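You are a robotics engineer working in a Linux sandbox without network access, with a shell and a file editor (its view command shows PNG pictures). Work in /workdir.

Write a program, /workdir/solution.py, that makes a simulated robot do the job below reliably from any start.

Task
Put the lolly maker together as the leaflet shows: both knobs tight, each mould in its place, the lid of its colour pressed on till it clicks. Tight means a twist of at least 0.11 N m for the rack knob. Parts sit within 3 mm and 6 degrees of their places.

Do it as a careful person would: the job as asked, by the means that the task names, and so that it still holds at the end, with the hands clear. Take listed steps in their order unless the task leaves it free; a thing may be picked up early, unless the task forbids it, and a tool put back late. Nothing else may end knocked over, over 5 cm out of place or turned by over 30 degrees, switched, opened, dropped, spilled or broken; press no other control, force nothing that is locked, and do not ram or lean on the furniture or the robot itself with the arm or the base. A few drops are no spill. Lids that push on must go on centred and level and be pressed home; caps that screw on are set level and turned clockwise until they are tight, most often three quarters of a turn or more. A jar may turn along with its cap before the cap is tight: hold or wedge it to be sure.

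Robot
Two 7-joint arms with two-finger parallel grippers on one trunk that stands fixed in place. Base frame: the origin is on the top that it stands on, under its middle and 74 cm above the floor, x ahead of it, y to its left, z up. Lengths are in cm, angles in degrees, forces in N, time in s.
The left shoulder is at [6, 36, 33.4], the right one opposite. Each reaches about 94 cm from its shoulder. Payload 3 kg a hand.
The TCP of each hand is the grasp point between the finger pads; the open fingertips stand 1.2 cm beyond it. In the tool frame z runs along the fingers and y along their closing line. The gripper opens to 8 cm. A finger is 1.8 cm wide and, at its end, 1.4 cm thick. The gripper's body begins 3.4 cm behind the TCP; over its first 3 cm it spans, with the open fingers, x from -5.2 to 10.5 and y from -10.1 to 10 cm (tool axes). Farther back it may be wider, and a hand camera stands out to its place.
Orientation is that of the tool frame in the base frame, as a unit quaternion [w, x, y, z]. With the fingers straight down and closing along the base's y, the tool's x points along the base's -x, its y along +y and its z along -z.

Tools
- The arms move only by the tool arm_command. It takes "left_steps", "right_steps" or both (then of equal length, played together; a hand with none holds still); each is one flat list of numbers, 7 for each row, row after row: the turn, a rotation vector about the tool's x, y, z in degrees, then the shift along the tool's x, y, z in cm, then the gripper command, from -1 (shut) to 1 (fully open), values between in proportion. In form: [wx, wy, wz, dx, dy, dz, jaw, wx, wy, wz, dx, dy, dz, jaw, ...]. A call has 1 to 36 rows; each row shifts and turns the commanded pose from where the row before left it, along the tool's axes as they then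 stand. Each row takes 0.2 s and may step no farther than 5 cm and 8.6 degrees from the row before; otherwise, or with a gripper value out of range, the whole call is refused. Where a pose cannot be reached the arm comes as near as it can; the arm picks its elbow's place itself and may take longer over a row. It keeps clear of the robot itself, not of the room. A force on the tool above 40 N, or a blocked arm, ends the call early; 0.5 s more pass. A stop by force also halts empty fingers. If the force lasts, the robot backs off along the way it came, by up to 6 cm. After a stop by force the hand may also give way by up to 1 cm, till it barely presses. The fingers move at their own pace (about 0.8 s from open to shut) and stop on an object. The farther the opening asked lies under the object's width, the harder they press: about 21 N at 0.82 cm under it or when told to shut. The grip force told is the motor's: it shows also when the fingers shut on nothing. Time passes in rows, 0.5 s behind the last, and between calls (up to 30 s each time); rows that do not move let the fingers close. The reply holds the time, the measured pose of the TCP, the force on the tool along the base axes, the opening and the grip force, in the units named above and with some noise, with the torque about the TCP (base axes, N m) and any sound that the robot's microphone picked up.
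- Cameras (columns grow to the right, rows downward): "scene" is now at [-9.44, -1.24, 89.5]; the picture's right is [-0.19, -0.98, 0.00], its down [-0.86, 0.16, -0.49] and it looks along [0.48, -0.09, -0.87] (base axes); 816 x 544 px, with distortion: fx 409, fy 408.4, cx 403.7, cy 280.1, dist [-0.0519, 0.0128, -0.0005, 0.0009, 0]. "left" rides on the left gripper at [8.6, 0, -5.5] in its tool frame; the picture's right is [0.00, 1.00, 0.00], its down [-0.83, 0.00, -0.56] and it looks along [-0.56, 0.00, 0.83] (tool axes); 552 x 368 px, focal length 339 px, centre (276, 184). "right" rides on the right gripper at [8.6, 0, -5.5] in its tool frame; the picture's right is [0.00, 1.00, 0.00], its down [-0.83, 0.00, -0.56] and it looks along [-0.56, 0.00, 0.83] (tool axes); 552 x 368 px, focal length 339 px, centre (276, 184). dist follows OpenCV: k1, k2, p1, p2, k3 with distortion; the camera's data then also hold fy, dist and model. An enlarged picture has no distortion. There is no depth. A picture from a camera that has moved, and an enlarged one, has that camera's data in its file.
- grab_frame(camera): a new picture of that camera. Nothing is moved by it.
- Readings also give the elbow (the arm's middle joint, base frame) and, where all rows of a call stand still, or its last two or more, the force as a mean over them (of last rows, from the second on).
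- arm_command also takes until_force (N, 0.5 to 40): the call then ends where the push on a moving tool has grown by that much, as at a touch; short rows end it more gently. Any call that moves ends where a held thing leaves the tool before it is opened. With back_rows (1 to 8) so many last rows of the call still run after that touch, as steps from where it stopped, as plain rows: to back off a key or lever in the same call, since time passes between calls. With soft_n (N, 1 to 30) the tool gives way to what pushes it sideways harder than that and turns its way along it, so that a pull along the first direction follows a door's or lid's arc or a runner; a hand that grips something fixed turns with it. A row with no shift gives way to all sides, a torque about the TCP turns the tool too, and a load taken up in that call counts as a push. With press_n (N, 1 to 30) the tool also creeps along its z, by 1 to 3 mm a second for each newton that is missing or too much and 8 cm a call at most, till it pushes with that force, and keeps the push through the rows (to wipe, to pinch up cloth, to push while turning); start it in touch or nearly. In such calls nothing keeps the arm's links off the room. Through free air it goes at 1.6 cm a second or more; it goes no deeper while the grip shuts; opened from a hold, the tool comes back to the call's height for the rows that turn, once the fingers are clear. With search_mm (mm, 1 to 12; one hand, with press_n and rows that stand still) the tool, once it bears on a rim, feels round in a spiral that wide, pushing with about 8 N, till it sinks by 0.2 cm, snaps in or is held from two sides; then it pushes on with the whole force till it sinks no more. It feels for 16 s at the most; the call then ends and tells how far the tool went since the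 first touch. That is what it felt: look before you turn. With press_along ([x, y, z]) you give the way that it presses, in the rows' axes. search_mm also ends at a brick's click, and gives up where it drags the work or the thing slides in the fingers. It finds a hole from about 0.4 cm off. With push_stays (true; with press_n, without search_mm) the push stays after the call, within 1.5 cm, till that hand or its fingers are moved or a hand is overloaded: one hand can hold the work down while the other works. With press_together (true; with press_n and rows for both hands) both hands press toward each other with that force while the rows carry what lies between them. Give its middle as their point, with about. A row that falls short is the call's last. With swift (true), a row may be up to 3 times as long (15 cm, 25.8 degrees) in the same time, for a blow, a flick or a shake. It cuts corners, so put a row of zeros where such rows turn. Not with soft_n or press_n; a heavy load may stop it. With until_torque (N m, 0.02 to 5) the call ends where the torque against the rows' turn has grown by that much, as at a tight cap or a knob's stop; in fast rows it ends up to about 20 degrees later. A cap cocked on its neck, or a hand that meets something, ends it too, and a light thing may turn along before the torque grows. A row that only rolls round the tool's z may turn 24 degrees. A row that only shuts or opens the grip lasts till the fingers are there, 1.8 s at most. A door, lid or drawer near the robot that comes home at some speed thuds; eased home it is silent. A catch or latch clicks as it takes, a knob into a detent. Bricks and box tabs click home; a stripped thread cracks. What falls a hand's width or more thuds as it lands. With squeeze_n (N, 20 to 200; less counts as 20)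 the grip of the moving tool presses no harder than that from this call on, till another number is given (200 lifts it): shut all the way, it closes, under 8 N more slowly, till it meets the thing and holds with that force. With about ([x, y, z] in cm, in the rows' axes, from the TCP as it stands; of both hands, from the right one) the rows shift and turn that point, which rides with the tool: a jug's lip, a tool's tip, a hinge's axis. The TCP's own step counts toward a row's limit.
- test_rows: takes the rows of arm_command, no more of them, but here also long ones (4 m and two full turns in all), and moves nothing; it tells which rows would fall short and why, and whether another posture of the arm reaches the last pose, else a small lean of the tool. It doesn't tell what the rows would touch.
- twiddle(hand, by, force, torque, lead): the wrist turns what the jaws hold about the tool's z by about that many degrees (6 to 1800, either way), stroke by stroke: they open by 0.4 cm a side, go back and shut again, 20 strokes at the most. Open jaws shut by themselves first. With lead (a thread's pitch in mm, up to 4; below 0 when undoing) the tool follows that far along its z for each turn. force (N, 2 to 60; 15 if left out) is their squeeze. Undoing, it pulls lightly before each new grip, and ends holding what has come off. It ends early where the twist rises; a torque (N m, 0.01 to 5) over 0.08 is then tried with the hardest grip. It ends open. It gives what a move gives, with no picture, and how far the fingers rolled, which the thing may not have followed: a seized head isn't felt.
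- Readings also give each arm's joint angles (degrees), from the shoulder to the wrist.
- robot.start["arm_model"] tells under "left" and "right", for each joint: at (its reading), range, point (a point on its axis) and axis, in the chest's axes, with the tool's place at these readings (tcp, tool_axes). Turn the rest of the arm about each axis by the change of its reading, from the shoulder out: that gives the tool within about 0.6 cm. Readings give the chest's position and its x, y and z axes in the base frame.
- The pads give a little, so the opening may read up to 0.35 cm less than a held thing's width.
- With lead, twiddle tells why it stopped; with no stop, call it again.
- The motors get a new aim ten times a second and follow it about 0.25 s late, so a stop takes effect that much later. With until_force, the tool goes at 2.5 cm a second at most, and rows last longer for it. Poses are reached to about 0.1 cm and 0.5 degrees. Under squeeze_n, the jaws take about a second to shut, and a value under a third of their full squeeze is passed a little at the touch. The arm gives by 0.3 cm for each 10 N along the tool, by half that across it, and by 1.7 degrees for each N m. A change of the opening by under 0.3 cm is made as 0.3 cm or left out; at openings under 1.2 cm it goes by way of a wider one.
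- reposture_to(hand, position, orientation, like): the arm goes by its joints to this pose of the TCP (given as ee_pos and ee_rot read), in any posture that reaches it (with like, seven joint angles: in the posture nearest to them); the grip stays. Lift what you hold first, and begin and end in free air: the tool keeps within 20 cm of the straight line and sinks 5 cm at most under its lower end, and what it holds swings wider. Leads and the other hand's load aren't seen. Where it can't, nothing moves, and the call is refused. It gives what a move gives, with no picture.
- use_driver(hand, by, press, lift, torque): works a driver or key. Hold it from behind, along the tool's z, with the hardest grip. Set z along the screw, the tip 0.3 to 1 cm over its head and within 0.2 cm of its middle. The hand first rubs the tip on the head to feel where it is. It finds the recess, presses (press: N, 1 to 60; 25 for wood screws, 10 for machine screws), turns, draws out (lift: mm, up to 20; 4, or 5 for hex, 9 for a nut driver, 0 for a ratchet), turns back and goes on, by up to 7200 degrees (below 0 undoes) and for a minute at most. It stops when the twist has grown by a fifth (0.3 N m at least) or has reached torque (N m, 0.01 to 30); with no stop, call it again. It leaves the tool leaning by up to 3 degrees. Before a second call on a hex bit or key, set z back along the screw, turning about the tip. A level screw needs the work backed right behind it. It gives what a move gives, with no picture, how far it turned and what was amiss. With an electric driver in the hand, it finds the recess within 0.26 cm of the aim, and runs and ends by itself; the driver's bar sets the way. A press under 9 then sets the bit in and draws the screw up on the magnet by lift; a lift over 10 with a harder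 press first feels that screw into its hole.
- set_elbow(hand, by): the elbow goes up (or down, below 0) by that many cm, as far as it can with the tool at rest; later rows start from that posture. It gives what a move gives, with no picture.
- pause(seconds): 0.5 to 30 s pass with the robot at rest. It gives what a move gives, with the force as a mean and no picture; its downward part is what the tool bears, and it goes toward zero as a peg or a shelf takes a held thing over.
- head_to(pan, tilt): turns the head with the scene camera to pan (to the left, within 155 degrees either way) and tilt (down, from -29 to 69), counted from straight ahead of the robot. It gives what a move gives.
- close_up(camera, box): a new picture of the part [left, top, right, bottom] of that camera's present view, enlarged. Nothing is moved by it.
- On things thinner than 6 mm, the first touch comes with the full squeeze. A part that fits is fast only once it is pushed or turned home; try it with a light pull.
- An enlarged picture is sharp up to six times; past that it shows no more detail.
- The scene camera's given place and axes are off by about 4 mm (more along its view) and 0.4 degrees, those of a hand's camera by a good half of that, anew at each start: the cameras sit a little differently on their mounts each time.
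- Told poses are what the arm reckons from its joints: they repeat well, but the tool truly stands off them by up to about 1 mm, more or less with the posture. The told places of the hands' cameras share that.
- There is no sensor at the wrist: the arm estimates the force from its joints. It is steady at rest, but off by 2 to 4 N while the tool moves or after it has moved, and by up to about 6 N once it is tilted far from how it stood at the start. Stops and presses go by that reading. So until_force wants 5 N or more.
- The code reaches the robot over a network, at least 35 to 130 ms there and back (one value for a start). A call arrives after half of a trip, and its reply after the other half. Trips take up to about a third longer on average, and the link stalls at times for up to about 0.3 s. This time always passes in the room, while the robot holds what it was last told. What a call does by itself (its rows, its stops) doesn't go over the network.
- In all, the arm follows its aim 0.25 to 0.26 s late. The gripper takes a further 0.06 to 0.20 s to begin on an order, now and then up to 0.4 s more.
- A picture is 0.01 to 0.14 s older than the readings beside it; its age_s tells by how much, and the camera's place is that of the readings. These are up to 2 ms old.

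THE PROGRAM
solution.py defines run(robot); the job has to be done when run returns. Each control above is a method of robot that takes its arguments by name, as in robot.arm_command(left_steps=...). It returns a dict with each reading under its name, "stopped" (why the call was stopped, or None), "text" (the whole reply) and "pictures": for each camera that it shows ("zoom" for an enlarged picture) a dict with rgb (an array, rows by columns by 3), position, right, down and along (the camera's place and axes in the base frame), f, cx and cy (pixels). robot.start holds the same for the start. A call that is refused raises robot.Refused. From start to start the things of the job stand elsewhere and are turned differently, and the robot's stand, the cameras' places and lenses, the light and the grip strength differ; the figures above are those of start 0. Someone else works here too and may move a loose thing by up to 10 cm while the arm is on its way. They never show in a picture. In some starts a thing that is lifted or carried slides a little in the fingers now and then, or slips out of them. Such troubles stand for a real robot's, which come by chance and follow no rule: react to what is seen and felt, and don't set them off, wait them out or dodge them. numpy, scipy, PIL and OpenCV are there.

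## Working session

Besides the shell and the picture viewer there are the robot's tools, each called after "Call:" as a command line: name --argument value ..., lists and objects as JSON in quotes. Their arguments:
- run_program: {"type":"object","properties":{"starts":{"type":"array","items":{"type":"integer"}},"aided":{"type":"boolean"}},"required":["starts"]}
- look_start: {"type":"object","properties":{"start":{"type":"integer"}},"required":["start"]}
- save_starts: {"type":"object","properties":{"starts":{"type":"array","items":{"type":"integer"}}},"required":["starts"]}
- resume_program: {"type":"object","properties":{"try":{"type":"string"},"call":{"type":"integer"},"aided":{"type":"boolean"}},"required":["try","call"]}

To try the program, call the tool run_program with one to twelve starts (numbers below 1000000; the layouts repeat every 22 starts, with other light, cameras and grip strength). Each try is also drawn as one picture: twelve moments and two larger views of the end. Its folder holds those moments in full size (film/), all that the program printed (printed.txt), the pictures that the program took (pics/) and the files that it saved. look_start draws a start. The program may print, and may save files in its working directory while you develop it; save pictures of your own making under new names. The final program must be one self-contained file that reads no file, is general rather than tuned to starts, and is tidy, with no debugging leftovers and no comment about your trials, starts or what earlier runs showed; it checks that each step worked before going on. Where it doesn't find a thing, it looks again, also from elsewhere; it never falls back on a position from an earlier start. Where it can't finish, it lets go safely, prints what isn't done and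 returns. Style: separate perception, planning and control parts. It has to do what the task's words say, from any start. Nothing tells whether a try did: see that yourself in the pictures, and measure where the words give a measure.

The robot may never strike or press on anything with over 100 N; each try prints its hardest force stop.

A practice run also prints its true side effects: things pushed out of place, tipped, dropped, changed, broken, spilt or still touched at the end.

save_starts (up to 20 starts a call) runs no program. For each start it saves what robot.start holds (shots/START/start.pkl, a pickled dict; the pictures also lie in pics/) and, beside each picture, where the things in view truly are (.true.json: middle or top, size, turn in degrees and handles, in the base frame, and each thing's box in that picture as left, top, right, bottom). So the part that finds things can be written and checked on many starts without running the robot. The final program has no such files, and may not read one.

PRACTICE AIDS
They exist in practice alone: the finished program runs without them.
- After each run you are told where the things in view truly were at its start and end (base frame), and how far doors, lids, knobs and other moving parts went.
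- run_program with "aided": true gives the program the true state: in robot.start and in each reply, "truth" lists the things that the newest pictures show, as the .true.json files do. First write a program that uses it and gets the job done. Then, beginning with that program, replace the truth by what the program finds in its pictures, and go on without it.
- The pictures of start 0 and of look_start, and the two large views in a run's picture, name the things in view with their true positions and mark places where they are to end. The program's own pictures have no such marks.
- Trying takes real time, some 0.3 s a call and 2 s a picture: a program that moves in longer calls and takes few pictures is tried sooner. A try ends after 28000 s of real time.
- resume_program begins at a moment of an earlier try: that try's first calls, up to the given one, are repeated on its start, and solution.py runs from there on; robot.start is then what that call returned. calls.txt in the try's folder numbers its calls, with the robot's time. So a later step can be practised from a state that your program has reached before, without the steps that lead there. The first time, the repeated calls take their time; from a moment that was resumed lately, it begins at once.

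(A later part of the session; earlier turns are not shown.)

```bash
cd /workdir; ls runs/040_start209; wc -l runs/040_start209/log.txt
```

```text
calls.txt
film
film.png
k
log.txt
pics
printed.txt
solution.py
truth.pkl
675 runs/040_start209/log.txt
```

```bash
cd /workdir && cat src/20_kin.py src/25_grips.py
```

```text
# ======================================================================
# Planning: kinematics, clearance and paths
# ======================================================================

class Chain:
    """Kinematics and outline of one arm, on batches of joint angles."""

    EASY = vec(0, 0, 0, 115, 0, 65, -20)

    def __init__(self, model, chest):
        self.at = vec(*model["at"])
        self.low, self.high = np.array(model["range"], float).T
        self.axes = unit(np.array(model["axis"], float))
        self.points = np.array(model["point"], float) + chest
        self.tool = Pose(vec(*model["tcp"]) + chest, Rotation.from_matrix(np.transpose(model["tool_axes"])).as_matrix())
        self.cross = np.array([np.cross(np.eye(3), a) for a in self.axes])
        self.shoulder = self.points[0]
        self.link, self.centres, self.radii = map(np.array, zip(*self._outline()))

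    def _outline(self):
        """Balls that cover the arm, as (link, centre, radius)."""
        p, a = self.points, self.axes
        forearm = a[4] * np.sign(a[4] @ (p[4] - p[3]))
        below_elbow = p[4] - forearm * ((p[4] - p[3]) @ forearm)
        inward = -a[5] * np.sign(a[5][1] * p[0][1])    # the arms are mirror images
        runs = [(0, p[0] * (1, 1, 0) + 5 * Z, p[0] - 12 * Z, 4, 7.5),
                (1, p[1] - 6 * a[1], p[1] + 6 * a[1], 3, 7.0),
                (2, p[1] + 0.3 * (p[2] - p[1]), p[2] + 0.2 * (p[1] - p[2]), 4, 6.8),
                (3, p[3] - 5.5 * a[3], p[3] + 5.5 * a[3], 3, 6.5),
                (4, below_elbow + 3 * forearm, below_elbow + 17 * forearm, 4, 6.5),
                (5, p[4] - 15 * forearm + 4 * inward, p[4] + 7 * inward, 4, 5.5),
                (5, p[4] - 15 * forearm, p[4], 3, 5.3),
                (6, self.tool((0, 0, -23)), self.tool((0, 0, -15)), 3, 5.0),
                (7, self.tool((0, -7, -9.5)), self.tool((0, 7, -9.5)), 4, 4.0),
                (7, self.tool((0, -8.3, -5.3)), self.tool((0, 8.3, -5.3)), 6, 2.9),
                (7, self.tool((-3.8, 0, -6.3)), self.tool((8.9, 0, -6.8)), 2, 2.5),
                (7, self.tool((0, -4.8, -0.7)), self.tool((0, 4.8, -0.7)), 5, 2.1)]
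        return [(link, centre, radius) for link, start, end, count, radius in runs
                for centre in np.linspace(start, end, count)]

    def _motions(self, q):
        """How each link has moved from the model's posture: rotations and shifts."""
        angle = np.radians(np.atleast_2d(q) - self.at)[:, :, None, None]
        own = np.eye(3) + np.sin(angle) * self.cross + (1 - np.cos(angle)) * (self.cross @ self.cross)
        rots, shifts = [np.broadcast_to(np.eye(3), own[:, 0].shape)], [np.zeros((len(own), 3))]
        for i in range(7):
            rots.append(rots[i] @ own[:, i])
            shifts.append(shifts[i] + (rots[i] - rots[i + 1]) @ self.points[i])
        return np.stack(rots, 1), np.stack(shifts, 1)

    def tools(self, q):
        rots, shifts = self._motions(q)
        return rots[:, 7] @ self.tool.p + shifts[:, 7], rots[:, 7] @ self.tool.R

    def pose(self, q):
        p, rot = self.tools(q)
        return Pose(p[0], rot[0])

    def balls(self, q):
        rots, shifts = self._motions(q)
        return np.einsum("nbij,bj->nbi", rots[:, self.link], self.centres) + shifts[:, self.link]

    def margin(self, q):
        """Degrees to the nearest joint limit, or to the stretched elbow."""
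        return np.minimum(np.minimum(q - self.low, self.high - q).min(-1), q[..., 3] - 30)

    def solve(self, p, rot, q, rounds=40, relax=0.25):
        """Inverse kinematics from the seeds q; spare freedom goes into staying off the limits."""
        q = np.array(q, float)
        low, high = self.low + 1.5, self.high - 1.5
        low[3] = 31.0
        for k in range(rounds + 1):
            rots, shifts = self._motions(q)
            tcp = rots[:, 7] @ self.tool.p + shifts[:, 7]
            twist = Rotation.from_matrix(rot @ np.swapaxes(rots[:, 7] @ self.tool.R, 1, 2)).as_rotvec()
            error = np.hstack([(p - tcp) / 30, twist])
            if k == rounds:
                return q, (norm(error[:, :3]) < 0.002) & (norm(twist) < 0.005)
            axes = np.einsum("njab,jb->nja", rots[:, :7], self.axes)
            points = np.einsum("njab,jb->nja", rots[:, :7], self.points) + shifts[:, :7]
            jac = np.concatenate([np.cross(axes, tcp[:, None] - points) / 30, axes], 2)
            room = np.minimum(q - low, high - q)
            give = np.clip(room / 6, 0.15, 1)[:, :, None]
            push = (np.exp((low - q) / 12) - np.exp((q - high) / 12)) + np.radians(self.EASY - q) * 0.08
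            push *= relax * (k < rounds - 6)
            wanted = error - np.einsum("nja,nj->na", jac, push)
            normal = np.swapaxes(jac, 1, 2) @ (give * jac) + 4e-4 * np.eye(6)
            step = (give * jac @ np.linalg.solve(normal, wanted[..., None]))[..., 0] + push
            step /= np.maximum(1, np.abs(step).max(1, keepdims=True) / 0.45)
            q = np.clip(q + np.degrees(step), low, high)

    def shifted(self, q, by):
        """The postures that carry on from q when the tool is shifted, and whether they do."""
        p, rot = self.tools(q)
        after, solved = self.solve(p + by, rot, np.atleast_2d(q), rounds=16, relax=0.03)
        return after, solved & (np.abs(after - q).max(1) < 60)

    def seeds(self, p, rot, now):
        """Starting postures for the inverse kinematics, several for each tool pose."""
        wrist = p - 20.7 * rot[:, :, 2] - self.shoulder
        bearing = np.degrees(np.arctan2(wrist[:, 1], wrist[:, 0])) * self.axes[0][2]
        seeds = [np.tile(now, (len(p), 1))]
        for roll, swung in ((-160, 0), (-45, 0), (70, 0), (-45, 70), (-45, -70)):
            seed = np.tile(vec(0, abs(swung) / 2, swung, 115 + abs(swung) / 2, -swung / 2, 65, roll), (len(p), 1))
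            seed[:, 0] = bearing - swung
            seeds.append(seed)
        return np.stack(seeds, 1)


MAST = [Cone(axis_pose((0, 0, 0), Z), 0, 6.0, 8, 6.0),
        Cone(axis_pose((0, 0, 0), unit(vec(-0.15, 0, 1))), 0, 5.0, 95, 5.0)]


class Space:
    """What one arm has to keep clear of while the other one stands still."""

    SPARE = vec(3, 3, 3, 3, 3, 1, 1, 0.5)    # for each link, the further room that the robot keeps from the other arm

    def __init__(self, chain, solids, ceiling, other_chain, other_q, load, barred, leeway):
        self.chain, self.solids, self.ceiling, self.barred = chain, list(solids) + MAST, ceiling, barred
        self.other, self.other_arm = other_chain.balls(other_q), other_chain.link < 7
        self.radii = chain.radii - leeway * (chain.link < 2)
        self.spans = (chain.radii[:, None] + other_chain.radii - leeway * (other_chain.link < 2)
                      + np.maximum.outer(self.SPARE[chain.link], self.SPARE[other_chain.link]))
        self.load = np.zeros((0, 4)) if load is None else balls_round(load)

    def rooms(self, q, travelling=True):
        """For each posture, the least room (cm) round the arm and its height over the ceiling.

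        When the arm is not travelling, the gripper and its load are left to a finer check.
        """
        chain, link = self.chain, self.chain.link
        balls, radii, arm, hand = chain.balls(q), self.radii, (link >= 2) & (link < 7), link == 7
        wrist, shoulder, shunned = link >= 5, link <= 2, self.other_arm | travelling
        robot = np.min([self._apart(balls[:, wrist], balls[:, shoulder], radii[wrist, None] + radii[shoulder] - 0.5),
                        self._apart(balls[:, arm], self.other, self.spans[arm]),
                        self._apart(balls[:, hand], self.other[:, shunned], self.spans[hand][:, shunned])], 0)
        balls, radii = balls[:, arm | (hand & travelling)], radii[arm | (hand & travelling)]
        if travelling:
            p, rot = chain.tools(q)
            balls = np.concatenate([balls, p[:, None] + self.load[:, :3] @ np.swapaxes(rot, 1, 2)], 1)
            radii = np.concatenate([radii, self.load[:, 3]])
        room, height = (distance_to(self.solids, balls, 14) - radii).min(1), (balls[..., 2] - radii).min(1)
        return np.array([np.min([room, robot, height], 0), height - self.ceiling * travelling])

    @staticmethod
    def _apart(a, b, spans):
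        square = (a * a).sum(-1)[:, :, None] + (b * b).sum(-1)[:, None] - 2 * a @ np.swapaxes(b, 1, 2)
        return (np.sqrt(np.maximum(square, 0)) - spans).min((1, 2))

    def postures(self, poses, now, travelling=True):
        """Postures for the tool poses: for each, the index of its pose, its joint angles and its cost."""
        chain = self.chain
        p, rot = np.array([pose.p for pose in poses]), np.array([pose.R for pose in poses])
        seeds = chain.seeds(p, rot, now)
        index = np.repeat(np.arange(len(poses)), seeds.shape[1])
        q, solved = chain.solve(p[index], rot[index], seeds.reshape(-1, 7))
        _, distinct = np.unique(np.column_stack([index, np.rint(q / 25)])[solved], axis=0, return_index=True)
        index, q = index[solved][distinct], q[solved][distinct]
        cost = self.cost(q, now, travelling) if len(q) else np.zeros(0)
        usable = np.isfinite(cost)
        return index[usable], q[usable], cost[usable]

    def cost(self, q, now, travelling=True):
        room, margin = self.rooms(q, travelling).min(0), self.chain.margin(q)
        cost = (12 / (margin + 1) + 3 / np.maximum(room, 0.1) + np.abs(q - now) @ vec(1, 1, 1, 1, 1, 1, 0.6) / 400
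                + np.maximum(np.abs(q[:, [2, 4]]) - 60, 0).sum(1) / 100
                + np.maximum(np.abs(q[:, 2]) - 100, 0) / 15 + np.maximum(-35 - q[:, 1], 0) / 10
                + np.maximum(-10 - q[:, 5], 0) / 3
                + np.maximum(q[:, 0] + q[:, 2] * np.cos(np.radians(q[:, 1])) - 30, 0) / 35 + self.shunning(q))
        return np.where((room > 1.0) & (margin > 2.5), cost, np.inf)

    def shunning(self, q):
        """What it costs that postures are like those which the arm has failed to get to."""
        return sum(10 * (np.abs(q - barred)[:, :5].max(1) < 22) for barred in self.barred)

    def path(self, start, goal, wanted=2.5):
        """Waypoints from one posture to another, or None."""
        ends = self.rooms(np.array([start, goal])).T - 0.2

        def is_free(a, b):
            steps = np.linspace(a, b, int(np.abs(b - a).max() / 2.5) + 2)
            eased = [end[:, None] + np.abs(steps - q).max(1) / 12 for end, q in zip(ends, (start, goal))]
            return (self.rooms(steps) >= np.minimum(wanted, np.minimum(*eased))).all()

        if len(self.load):
            route = self._straight(start, goal, is_free)
            if route:
                return route[1:]
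        route = [start, goal] if is_free(start, goal) else self._straight(start, goal, is_free)
        route = route or self._explore(start, goal, is_free)
        if route is None:
            return None
        short = [route[0]]
        while len(route) > 1:
            route = route[max(k for k in range(1, len(route)) if k == 1 or is_free(route[0], route[k])):]
            short.append(route[0])
        return short[1:]

    def _straight(self, start, goal, is_free):
        """Tries to take the tool along the straight line, then along ever higher arches."""
        ends = self.chain.tools(np.array([start, goal]))[0]
        count = int(norm(ends[1] - ends[0]) / 20 + np.abs(goal - start)[:6].max() / 70) + 1
        for rise in (0, 2, 5, 9, 14, 22):
            postures, places = np.linspace(start, goal, count + 1), np.linspace(*ends, count + 1)
            vias, _ = self.chain.shifted(postures, places + rise * Z - self.chain.tools(postures)[0])
            for route in ([start, *vias[1:-1], goal], [start, *vias, goal]):
                if all(is_free(a, b) for a, b in itertools.pairwise(route)):
                    return route
        return None

    def _explore(self, start, goal, is_free):
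        """Grows a tree of free moves from both ends until they meet."""
        random = np.random.default_rng(0)
        low = np.maximum(np.minimum(start, goal) - 45, self.chain.low + 4)
        high = np.minimum(np.maximum(start, goal) + 45, self.chain.high - 4)
        trees = [[[start]], [[goal]]]
        for k in range(800):
            grown, waiting = trees[k % 2], trees[1 - k % 2]
            aim = random.uniform(low, high)
            branch = min(grown, key=lambda b: norm(b[-1] - aim))
            new = branch[-1] + unit(aim - branch[-1]) * min(45, norm(aim - branch[-1]))
            if is_free(branch[-1], new):
                grown.append(branch + [new])
                facing = min(waiting, key=lambda b: norm(b[-1] - new))
                if is_free(new, facing[-1]):
                    return (grown[-1] + facing[::-1])[::1 if k % 2 == 0 else -1]
        return None


def balls_round(thing):
    """Balls (x, y, z, radius) that cover a held thing."""
    if thing.kind == "rack":
        balls = [(x, y, 0.4, 1.4) for x in np.linspace(-7.5, 7.5, 7) for y in np.linspace(-4.5, 4.5, 5)]
        balls += [(*stud, 0.4, 1.5) for stud in STUDS]
    else:
        along_axis = {"mould": ((1, 1.7), (3.3, 1.8), (5.6, 2.0)), "knob": ((0.75, 1.5),),
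                      "lid": ((-4.2, 0.8), (-2.5, 0.8), (0.2, 2.1), (2.6, 1.1))}
        balls = [(0, 0, z, radius) for z, radius in along_axis[thing.kind]]
    balls = np.array(balls, float)
    return np.column_stack([thing.pose(balls[:, :3]), balls[:, 3]])


def viewing(target, heading, elevation, distance):
    """The tool pose at which the hand's camera looks down on the target from that distance."""
    rot = pointing_down(heading, elevation - 90 + CAMERA_PITCH)
    return Pose(target - direction(heading, 90 + elevation) * distance - rot @ CAMERA_AT, rot)


def viewpoints(target, distance, earlier, solids):
    """Tool poses for a look at the target, and a cost for each: clear lines unlike the earlier ones are cheap."""
    ways = [(heading, elevation) for heading in range(0, 360, 30) for elevation in (48, 60, 72, 86)]
    poses = [viewing(target, heading, elevation, distance) for heading, elevation in ways]
    costs = []
    for pose, (_, elevation) in zip(poses, ways):
        eye = pose(CAMERA_AT)
        apart = min([angle_between(eye - target, view.pose.p - target) for view in earlier], default=90)
        costs.append(abs(elevation - 64) / 15 + max(50 - apart, 0) / 8
                     + 8 * hidden_by(solids, target + circle(0.8, 0.5, 4), eye).mean())
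    return poses, np.array(costs)


# ======================================================================
# Planning: grips and ways to them
# ======================================================================

# What a grip is good for: putting the thing in its place, passing it to the other hand, or only moving it.
PLACE, PASS, MOVE = "place", "pass", "move"
DETOUR = {PLACE: 2.0, PASS: 6.0, MOVE: 14.0}
AWKWARD = 26.0    # a pick that costs more than this is made only if nothing better can be had


@dataclass(eq=False)
class Grip:
    """A way to hold a thing."""
< truncated lines 278-358 >
...NTS)) < len(FINGER_POINTS)), Y)


def squeeze_cost(tools, gaps, way, solids, floors):
    """What it costs that the open hand passes near things on its way to each pose; infinite if it would touch."""
    points = np.array([tool(HAND_POINTS + gap / 2 * HAND_SIDES) for tool, gap in zip(tools, gaps)])
    room = np.where(points[..., 2].min(1) > 0.08, 1.0, 0.0)
    for back in (0, 0.7, 1.5, 2.5, 4, 6):
        alive = np.flatnonzero(room > 0.15)
        if len(alive):
            passing = points[alive] + back * way
            room[alive] = (np.minimum(room[alive], distance_to(solids, passing, 1.0).min(1))
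                           * (distance_to(floors, passing, 0.5).min(1) > 0.08))
    return np.where(room > 0.15, 1.2 / np.maximum(room, 0.1) - 1.2, np.inf)


def tool_for(held, target):
    """The tool pose that puts a held thing at the target, or a little over it if the fingers would meet the rack."""
    tool = target @ held.pose.inverse()
    lack = RACK_TOP + 0.2 - tool(FINGER_POINTS)[:, 2].min()
    return tool if held.kind == "rack" else tool.shifted(np.clip(lack, 0, 0.7) * Z)


@dataclass
class Reach:
    """How one hand gets to a pose: it travels to the posture q and goes straight on from there."""
    hand: str
    index: int
    tool: Pose
    gap: float
    way: np.ndarray
    q: np.ndarray
    cost: float
    grip: Grip = None


def cheapest(choices):
    return min((choice for choice in choices if choice), key=lambda choice: choice.cost, default=None)


class Planner:
    """Chooses grips, and poses for putting things down and for passing them from hand to hand."""

    def __init__(self, motion):
        self.motion, self.world, self.arms = motion, motion.world, motion.arms

    def reach(self, hand, tools, gaps, costs, things, way=Z, load=None, other_q=None, extra=None):
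        """The cheapest way for a hand to any of the tool poses, or None.

        The hand comes against the direction way, with the load if there is one. The other arm is
        parked, or stands at other_q; extra(reach) gives any further cost of a way.
        """
        floors = [thing for thing in things if thing.kind == "tray" or (thing.kind == "rack" and thing.fast)]
        solids, floors = solids_of(thing for thing in things if thing not in floors), solids_of(floors)
        solids += self.world.keep_out
        if other_q is not None:
            other = other_hand(hand)
            solids += hand_boxes(self.arms.chains[other].pose(other_q), self.arms.gap(other))
        space = self.motion.space(hand, Motion.PARKED if other_q is None else other_q, load)
        costs = np.array(costs, float)
        for batch in np.array_split(np.arange(len(tools)), len(tools) // 200 + 1) if len(tools) else ():
            costs[batch] += squeeze_cost([tools[k] for k in batch], np.take(gaps, batch), way, solids, floors)
        order, best = [k for k in np.argsort(costs, kind="stable") if np.isfinite(costs[k])], None
        while order and not (best and best.cost < costs[order[0]] + 2.5):
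            batch, order = order[:40], order[40:]
            index, q, effort = space.postures([tools[k] for k in batch], self.arms.joints(hand), travelling=False)
            if not len(q):
                continue
            index, (hover, cramp) = np.take(batch, index), self._hover(space, q, way)
            for cost, k, q in sorted(zip(costs[index] + effort + cramp, index, hover), key=lambda entry: entry[0]):
                if cost >= (best.cost if best else np.inf):
                    break
                reach = Reach(hand, k, tools[k], gaps[k], way, q, cost)
                reach.cost += extra(reach) if extra else 0.0
                best = cheapest([best, np.isfinite(reach.cost) and reach])
        return best

    @staticmethod
    def _hover(space, q, way):
        """Backs each posture away until the arm has room to travel, or as far as it can; and what that costs."""
        hover, cost = q.copy(), np.full(len(q), np.inf)
        lack, follows = np.full(len(q), 5.0), np.ones(len(q), bool)
        for _ in range(7):
            q, solved = space.chain.shifted(q, np.minimum(lack, 5)[:, None] * way)
            (room, height), margin = space.rooms(q), space.chain.margin(q)
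            follows &= solved & (space.rooms(q, travelling=False)[0] > 1.0)
            lack = np.maximum(2.5 - np.minimum(room, height), 0)
            now = np.where(follows & (room > 1.2) & (margin > 2.5), lack + 8 / (margin + 1) + space.shunning(q), np.inf)
            hover[now < cost], cost = q[now < cost], np.minimum(now, cost)
            if (lack * follows).max() < 0.3:
                break
        return hover, cost

    def pick(self, thing, seat=None, shunned=()):
        """The way to the best grip on a loose thing that is to go to the seat, or just elsewhere; or None."""
        frame = thing.pose if thing.kind == "rack" else axis_pose(thing.pose.p, thing.pose.axis)
        grips = [grip for grip in GRIPS[thing.kind] if (frame.R @ grip.tool.axis)[2] < -0.62]
        tools = [frame @ grip.tool for grip in grips]
        costs = [grip.cost + DETOUR[grip.use] + (grip.use != PLACE) * angle_between(tool.axis, -Z) / 15
                 + 4 * abs(tool.R[2, 1]) + 3 * sum(norm(tool.R - old.R).max() < 0.4 for old in shunned)
                 for grip, tool in zip(grips, tools)]
        things = self.world.others(thing) + [thing] * (thing.kind != "rack")
        placings = {}

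        @cache
        def is_out_of_reach(hand, index):
            near_foot = norm((tools[index].p - self.arms.chains[hand].shoulder)[:2]) < 20
            return near_foot and self.arms.would_meet_itself(hand, tools[index])

        def further_cost(reach):
            return np.inf if is_out_of_reach(reach.hand, reach.index) else placing_cost(reach.hand, grips[reach.index])

        def placing_cost(hand, grip):
            if grip.use != PLACE or not grip.lean or seat is None:
                return 0.0
            key = hand, grip if thing.kind == "rack" else grip.lean
            if key not in placings:
                placings[key] = self.place(hand, thing.at(grip.holds), seat, grip.width, without=thing)
            return min(placings[key].cost - DETOUR[PLACE] if placings[key] else np.inf, DETOUR[MOVE])

        def along(way):
            swept = thing.pose(SKIN[thing.kind]) + np.arange(9)[:, None, None] * way
            room = distance_to(solids_of(self.world.others(thing)), swept, 0.3).min(1)
            cost = (8 * (room.min() < room[0] - 0.3)
                    + 2 * (way[2] < 1) * max(9 - self.world.table.room(thing.centre + 12 * way), 3))
            return cheapest(self.reach(hand, tools, [grip.gap for grip in grips], np.add(costs, cost), things, way,
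                                       extra=further_cost) for hand in HANDS)

        best = along(Z)
        if not best or best.cost > AWKWARD:
            best = cheapest([best, *(along(direction(heading, 35)) for heading in range(0, 360, 60))])
        return best and replace(best, grip=grips[best.index])

    def in_the_way(self, thing, limit):
        """The loose things that bar the grip which would serve if the thing lay alone, if it costs under the limit."""
        alone = copy.copy(self.motion)
        alone.world = copy.copy(self.world)
        alone.world.loose = [thing]
        reach = Planner(alone).pick(thing)
        if not reach or reach.cost > limit:
            return []
        swept = [box for back in (0, 3, 6) for box in hand_boxes(reach.tool.shifted(back * reach.way), reach.gap)]
        rooms = {other: distance_to(swept, other.pose(SKIN[other.kind])).min()
                 for other in self.world.loose if other is not thing}
        return [other for other, room in rooms.items() if room < np.clip(min(rooms.values()) + 0.1, 0.2, 5)]

    def place(self, hand, held, seat, width, without=None):
        """The way to bring a held thing to its seat on the stand, turned as suits the hand; or None."""
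        rolls = (0, 180) if held.kind == "rack" else range(0, 360, 10)
        spares = (1.5,) if held.kind == "rack" else (1.4, 0.8)
        choices = [(tool_for(held, self.world.stand.pose @ seat @ flat_pose(0, 0, 0, roll)), width + spare,
                    spares[0] - spare) for roll in rolls for spare in spares]
        return self.reach(hand, *zip(*choices), self.world.others(without), load=held)

    def free_spots(self, radius, solids):
        """The spots on the table or a tray that leave room for this radius; the handiest first, with costs."""
        world = self.world
        spots = world.table.grid(3, 8)
        inside = np.max([np.full(len(spots), -99.0)] + [(TRAY_HALF - np.abs(tray.pose.local(spots)[:, :2])).min(1)
                                                        for tray in world.fixtures if tray.kind == "tray"], 0)
        spots[:, 2] = TRAY_TOP * (inside > 0)
        low, high = (distance_to(solids, spots + z * Z, 20) for z in (0.5, 7))
        costs = ((np.maximum(radius + 6 - low, 0) + np.maximum(13 - high, 0)) / 2 + 5 * (inside > 0)
                 + norm(spots - world.stand.pose.p) / 12 + np.maximum(30 - norm(spots), 0) / 3)
        free = [k for k in np.argsort(costs)
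                if low[k] > radius + 1.5 and abs(inside[k]) > radius + 1 and spots[k, 0] > 12]
        return spots[free], costs[free]

    @staticmethod
    def stances(held):
        """The tool's turns, with their costs, that put a held thing down upright or else level."""
        axis = held.pose.axis
        if held.kind == "knob":    # it drops onto the nearest of its faces and its side
            rots = [pointing_down(0, pitch) for pitch in range(-50, 51, 5)]
            tilts = [angle_between(rot @ axis, Z) for rot in rots]
            rots = [(rot, abs((tilt + 45) % 90 - 45) / 5 + 10 * round(tilt / 90)) for rot, tilt in zip(rots, tilts)
                    if tilt < 42 or abs((tilt + 45) % 90 - 45) < 22]
        else:
            rots = [(pointing_down(0) @ righting, cost) for righting, cost in (
                (swing(axis, -Z), 7 * (held.kind == "lid")), (np.eye(3), 4),
                (swing(axis, axis * (1, 1, 0)), 1 if held.kind == "mould" else 9))]
        return [(turn(Z, yaw) @ rot, cost) for yaw in range(0, 360, 45) for rot, cost in rots if rot[2, 2] < -0.5]

    def set_down(self, hand, held, width):
        """The way to put a held thing on a free spot, or None."""
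        things, skin = self.world.others(), held.pose(SKIN[held.kind])
        solids = solids_of(thing for thing in things if thing.kind != "tray") + MAST + self.world.keep_out

        def resting(rot):
            lowest = min((skin @ rot[2]).min(), (FINGER_POINTS @ rot[2]).min() - 0.2)
            return Pose(-(rot @ held.centre) * (1, 1, 0) - lowest * Z, rot)

        poses = [(resting(rot), cost) for rot, cost in self.stances(held)]
        spots, costs = self.free_spots(min(norm(skin - held.centre).max(), 6.0), solids)
        for first in range(0, len(spots), 24):
            choices = [(pose.shifted(spots[k]), width + 1.5, costs[k] + cost)
                       for k in range(len(spots))[first:first + 24:2] for pose, cost in poses
                       if distance_to(solids, pose(skin[::5]) + spots[k], 2).min() > 1]
            reach = choices and self.reach(hand, *zip(*choices), things, load=held)
            if reach:
                return reach
        return None

    def take_over(self, giver, giver_q):
        """The way for the other hand to take what the giver holds, or None."""
        held = self.world.held[giver]
        thing = held.at(self.arms.chains[giver].pose(giver_q) @ held.pose)
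        grips = [grip for grip in GRIPS[thing.kind] if grip.use == PLACE and not grip.lean]
        choices = [(thing.pose @ grip.tool, grip.gap, grip.cost) for grip in grips]
        best = self.reach(other_hand(giver), *zip(*choices), self.world.others() + [thing], thing.pose.axis,
                          other_q=giver_q)
        return best and replace(best, grip=grips[best.index])

    def meeting(self, giver):
        """The posture in which the giver offers its thing to the other hand, or None."""
        world, chains, held = self.world, self.arms.chains, self.world.held[giver]
        across = unit(chains[other_hand(giver)].shoulder - chains[giver].shoulder)
        middle = (chains["left"].shoulder + chains["right"].shoulder) / 2 * (1, 1, 0)
        tools, costs = [], []
        for ahead, aside, height, yaw, pitch in itertools.product((38, 46), (-5, 5), (7, 11, 16), range(0, 360, 30),
                                                                  (0, -20, 20, -40, 40, -60, 60, -80, 80)):
            rot = pointing_down(yaw, pitch)
            axis, place = rot @ held.pose.axis, middle + vec(ahead, aside, world.ceiling + height)
            if axis[2] > -0.1 and axis @ across > 0.6 * norm(axis[:2]):
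                tools.append(Pose(place - rot @ held.centre, rot))
                costs.append(height / 5 + (abs(pitch) / 60) ** 2 + (angle_between(axis, Z) / 60) ** 2 - axis @ across
                             + max(12 - world.table.room(place), 0) / 4)
        if not tools:
            return None
        order, offers = np.argsort(costs)[:160], []
        for cost, q in self.motion.choices(giver, [tools[k] for k in order], np.take(costs, order))[:30]:
            found = len(offers) < 5 and self.take_over(giver, q)
            if found:
                offers.append((cost + found.cost, q))
        return min(offers, key=lambda offer: offer[0])[1] if offers else None

    def at_stand(self, hand, at, yaws, gap, **options):
        """The way for an empty hand, fingers down, to a point of the stand."""
        tools = [self.world.stand.pose @ Pose(at, pointing_down(yaw)) for yaw in yaws]
        return self.reach(hand, tools, [gap] * len(tools), [0.0] * len(tools), self.world.others(), **options)

    def to_knob(self, hand, at, holder_q):
        """The way for a hand to a knob, with room for its wrist to roll, while the other arm holds the stand."""
        chain = self.arms.chains[hand]
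        middle = (chain.low[6] + chain.high[6]) / 2
        return self.at_stand(hand, at, range(0, 360, 60), 4.4, other_q=holder_q,
                             extra=lambda reach: (abs(reach.q[6] - middle) / 60) ** 2)

    def to_hold(self, lug, at):
        """The way for one hand to hold the stand by a lug, such that the other can get to the knob; or None."""
        def knob_cost(hold):
            chain = self.arms.chains[hold.hand]
            holding = chain.shifted(hold.q, hold.tool.p - chain.pose(hold.q).p)[0][0]
            reach = self.to_knob(other_hand(hold.hand), at, holding)
            return reach.cost if reach else np.inf

        choices = [(self.world.stand.pose @ Pose(lug, pointing_down(180 * (lug[0] > 0), -lean)), 4.2, lean / 8)
                   for lean in (0, 12, 24)]
        return cheapest(self.reach(hand, *zip(*choices), self.world.others(), extra=knob_cost) for hand in HANDS)
```

```bash
cd /workdir && cat src/30_control.py src/32_motion.py src/15_world.py; grep -n "Trouble\|step" runs/040_start209/log.txt | head -40 | cut -c1-200
```

```text
# ======================================================================
# Control
# ======================================================================

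def other_hand(hand):
    return HANDS[1 - HANDS.index(hand)]


class Arms:
    """Moves the two arms and keeps their latest readings."""

    def __init__(self, robot):
        self.robot, self.reply = robot, robot.start
        chest = vec(*robot.start["chest position"])
        self.chains = {hand: Chain(robot.start["arm_model"][hand], chest) for hand in HANDS}
        self.clicks = 0
        self.jaw = {hand: min(self.gap(hand) / 4 - 1, 1.0) for hand in HANDS}

    def pose(self, hand):
        w, x, y, z = self.reply[f"{hand}_ee_rot"]
        return Pose(self.reply[f"{hand}_ee_pos"], Rotation.from_quat((x, y, z, w)).as_matrix())

    def joints(self, hand):
        return vec(*self.reply[f"{hand}_joint angles"])

    def gap(self, hand):
        return self.reply[f"{hand}_finger_gap"]

    def force(self, hand):
        return vec(*self.reply[f"{hand}_contact_force"])

    def call(self, name, **arguments):
        """Runs one control and returns why it stopped early, if it did."""
        try:
            reply = getattr(self.robot, name)(**arguments)
        except self.robot.Refused as refusal:
            raise Trouble(f"{name} was refused: {refusal}") from None
        self.reply = reply
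        self.clicks += any(sound in str(reply.get("heard")) for sound in ("snap", "click"))
        _T[0] = reply["t"]; _extra = {k: v for k, v in reply.items() if k not in self.robot.start and not any(w in k for w in ("joints allow", "truth", "mean", "stopped", "stops so far"))}  #DEV
        if reply["stopped"] or _extra: log("   ", name, "STOP" if reply["stopped"] else "", (reply["stopped"] or "").split(";")[0], _extra or "")  #DEV
        return reply["stopped"]

    def rows_to(self, hand, goal, step, start=None, turn_step=6.0):
        """Rows along the straight line from the start, or the present pose, to the goal."""
        start = start or self.pose(hand)
        whole_turn, whole_shift = rotvec(start.R.T @ goal.R), goal.p - start.p
        count = int(max(1, np.ceil(norm(whole_shift) / step), np.ceil(norm(whole_turn) / turn_step)))
        return [[*(whole_turn / count), *(whole_shift / count @ start.R @ turn(whole_turn, k / count)), self.jaw[hand]]
                for k in range(count)]

    def would_meet_itself(self, hand, goal):
        """Asks the robot whether the arm's own links bar it from a tool pose, in whatever posture."""
        steps = [float(value) for row in self.rows_to(hand, goal, 100, turn_step=100) for value in row]
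        text = self.robot.test_rows(**{f"{hand}_steps": steps})["text"]
        log("    test", hand, goal.p, goal.axis, text[27:230])  #DEV
        return "no clear posture" in text and "other arm" not in text

    def still_rows(self, hand, count):
        return [[0, 0, 0, 0, 0, 0, self.jaw[hand]]] * count

    def rest(self, hand):
        return self.play(hand, self.still_rows(hand, 1))

    def press(self, hand, force, **options):
        """Presses straight down."""
        down = -Z @ self.pose(hand).R
        return self.play(hand, self.still_rows(hand, 6), press_n=force, press_along=down.tolist(), **options)

    def play(self, hand, rows, **options):
        for first in range(0, len(rows), 36):
            steps = [float(value) for row in rows[first:first + 36] for value in row]
            stopped = self.call("arm_command", **{f"{hand}_steps": steps}, **options)
            if stopped:
                return stopped
        return None

    def move(self, hand, goal, step=2.0, **options):
        return self.play(hand, self.rows_to(hand, goal, step), **options)

    def rolled(self, hand):
        """How far the wrist has rolled, about the tool's z, from the middle of its range."""
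        chain = self.chains[hand]
        return (self.joints(hand) - (chain.low + chain.high) / 2)[6] * np.sign(chain.axes[6] @ chain.tool.axis)

    def roll(self, hand, degrees):
        count = int(abs(degrees) / 23) + 1
        return self.play(hand, [[0, 0, degrees / count, 0, 0, 0, self.jaw[hand]]] * count)

    def trace(self, hand, poses, step=2.0):
        legs = itertools.pairwise([self.pose(hand), *poses])
        return self.play(hand, [row for start, goal in legs for row in self.rows_to(hand, goal, step, start)])

    def settle(self, hand, goal, within=0.04, degrees=0.2):
        """Trims the pose with small moves until it is the goal."""
        for _ in range(4):
            pose = self.pose(hand)
            if norm(goal.p - pose.p) < within and norm(rotvec(pose.R.T @ goal.R)) < degrees:
                break
            self.play(hand, self.rows_to(hand, goal, 1.0) + self.still_rows(hand, 1))

    def set_gap(self, hand, gap):
        self.jaw[hand] = float(np.clip(gap / 4 - 1, -1, 1))
        self.rest(hand)

    def take_posture(self, hand, q):
        """Goes by the joints, in pieces short enough to keep to the straight way between two postures."""
        chain, start = self.chains[hand], self.joints(hand)
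        pieces = int(np.max(np.abs(q - start) / (35, 30, 45, 35, 60, 45, 120))) + 1
        for before, via in itertools.pairwise(np.linspace(start, q, pieces + 1)):
            pose = chain.pose(via)
            x, y, z, w = Rotation.from_matrix(pose.R).as_quat().tolist()
            try:
                stopped = self.call("reposture_to", hand=hand, position=pose.p.tolist(), orientation=[w, x, y, z],
                                    like=via.tolist())
            except Trouble:
                log("    reposture refused", self.joints(hand), via, str(__import__("sys").exc_info()[1])[-110:])  #DEV
                stopped = self.trace(hand, [chain.pose(step) for step in np.linspace(before, via, 4)[1:]])
            if np.abs(self.joints(hand) - via).max() > 15: log("    posture differs", via, self.joints(hand))  #DEV
            if stopped:
                return stopped
        return None


class Motion:
    """Takes the arms round the things on the table."""

    PARKED = vec(-30, -15, 0, 105, 0, 88, -20)

    def __init__(self, arms, world):
        self.arms, self.world = arms, world
        self.barred = {hand: [] for hand in HANDS}    # the postures that an arm has failed to get to
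        self.leeway = 0.0    # how much nearer than usual the hands may come to the arms' feet

    def space(self, hand, other_q=None, load=None):
        """The room for one arm, with the other one where it is or at other_q."""
        other, chains, world = other_hand(hand), self.arms.chains, self.world
        other_q = self.arms.joints(other) if other_q is None else other_q
        things = world.others()
        if other in world.held:
            things.append(world.held[other].at(chains[other].pose(other_q) @ world.held[other].pose))
        return Space(chains[hand], solids_of(things) + world.keep_out, world.ceiling, chains[other], other_q,
                     load or world.held.get(hand), self.barred[hand], self.leeway)

    def check_grip(self, hand):
        if hand in self.world.held and self.arms.gap(hand) < EMPTY:
            raise Trouble(f"the {self.world.held.pop(hand)} slipped out of the {hand} hand")

    def move(self, hand, goal, step, **options):
        """Goes straight to a tool pose and returns why it stopped early; a blocked arm is not tried that way again."""
        stopped = self.arms.move(hand, goal, step, **options)
        self.check_grip(hand)
        if stopped and "blocked" in stopped:
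            self.barred[hand].append(self.arms.joints(hand))
            raise Trouble(f"the {hand} arm is blocked")
        return stopped

    def go(self, hand, q):
        """Moves one arm to a posture."""
        arms, failure = self.arms, "does not arrive"
        goal = arms.chains[hand].pose(q)
        for _ in range(3):
            path = self.space(hand).path(arms.joints(hand), q)
            if path is None:
                failure = "finds no way"
                break
            stopped = next(filter(None, (arms.take_posture(hand, via) for via in path)), None)
            self.check_grip(hand)
            if stopped and ("force" in stopped or "blocked" in stopped):
                failure = "met something on its way"
                break
            pose = arms.pose(hand)
            if norm(pose.p - goal.p) < 0.7 and norm(rotvec(pose.R.T @ goal.R)) < 3:
                return
        self.barred[hand].append(q)
        raise Trouble(f"the {hand} arm {failure}")

    def park(self, hand):
        if np.abs(self.arms.joints(hand) - self.PARKED).max() > 8:
            self.go(hand, self.PARKED)

    def choices(self, hand, poses, costs):
        """The cost and posture of each way to any of the tool poses, the cheapest first, with the other arm parked."""
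        index, q, effort = self.space(hand, self.PARKED).postures(poses, self.arms.joints(hand))
        easy = self.arms.chains[hand].margin(q) > 6
        return sorted(zip((np.take(costs, index) + effort)[easy], q[easy]), key=lambda choice: choice[0])


class World:
    """What is known, at present, about the things on the table."""

    def __init__(self):
        self.table = self.stand = self.leaflet = None
        self.fixtures = []    # the trays and the holders
        self.loose = []       # the rack and the parts that wait their turn
        self.mounted = []     # what has been put on the stand, in the stand's frame
        self.held = {}        # what each hand holds, in its tool frame
        self.keep_out = []    # further solids that the arms have to stay out of
        self.ceiling = LEAFLET_FACE((0, LEAFLET_SIZE[1], 0))[2] + 0.8    # the arms travel above this height

    def on_stand(self, thing):
        return thing.at(self.stand.pose @ thing.pose)

    @property
    def standing(self):
        """Everything but the loose and the held things."""
        return [*filter(None, (self.leaflet, self.stand)), *self.fixtures, *map(self.on_stand, self.mounted)]

    @property
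    def has_rack(self):
        return any(thing.kind == "rack" for thing in self.mounted)

    def others(self, thing=None):
        return [other for other in self.standing + self.loose if other is not thing]

    def in_hand(self, hand, tool):
        return self.held[hand].at(tool @ self.held[hand].pose)

    def is_on_stand(self, thing):
        return bool((np.abs(self.stand.pose.local(thing.centre))[:2] < SOLIDS["stand"][0].half[:2] + 1).all())

    def seated(self, kind, seat):
        return next((thing for thing in self.mounted if thing.kind == kind and norm(thing.pose.p - seat.p) < 2), None)

    def count(self, kind, colour=None):
        return sum(thing.kind == kind and colour in (None, thing.colour)
                   for thing in (*self.loose, *self.mounted, *self.held.values()))
```

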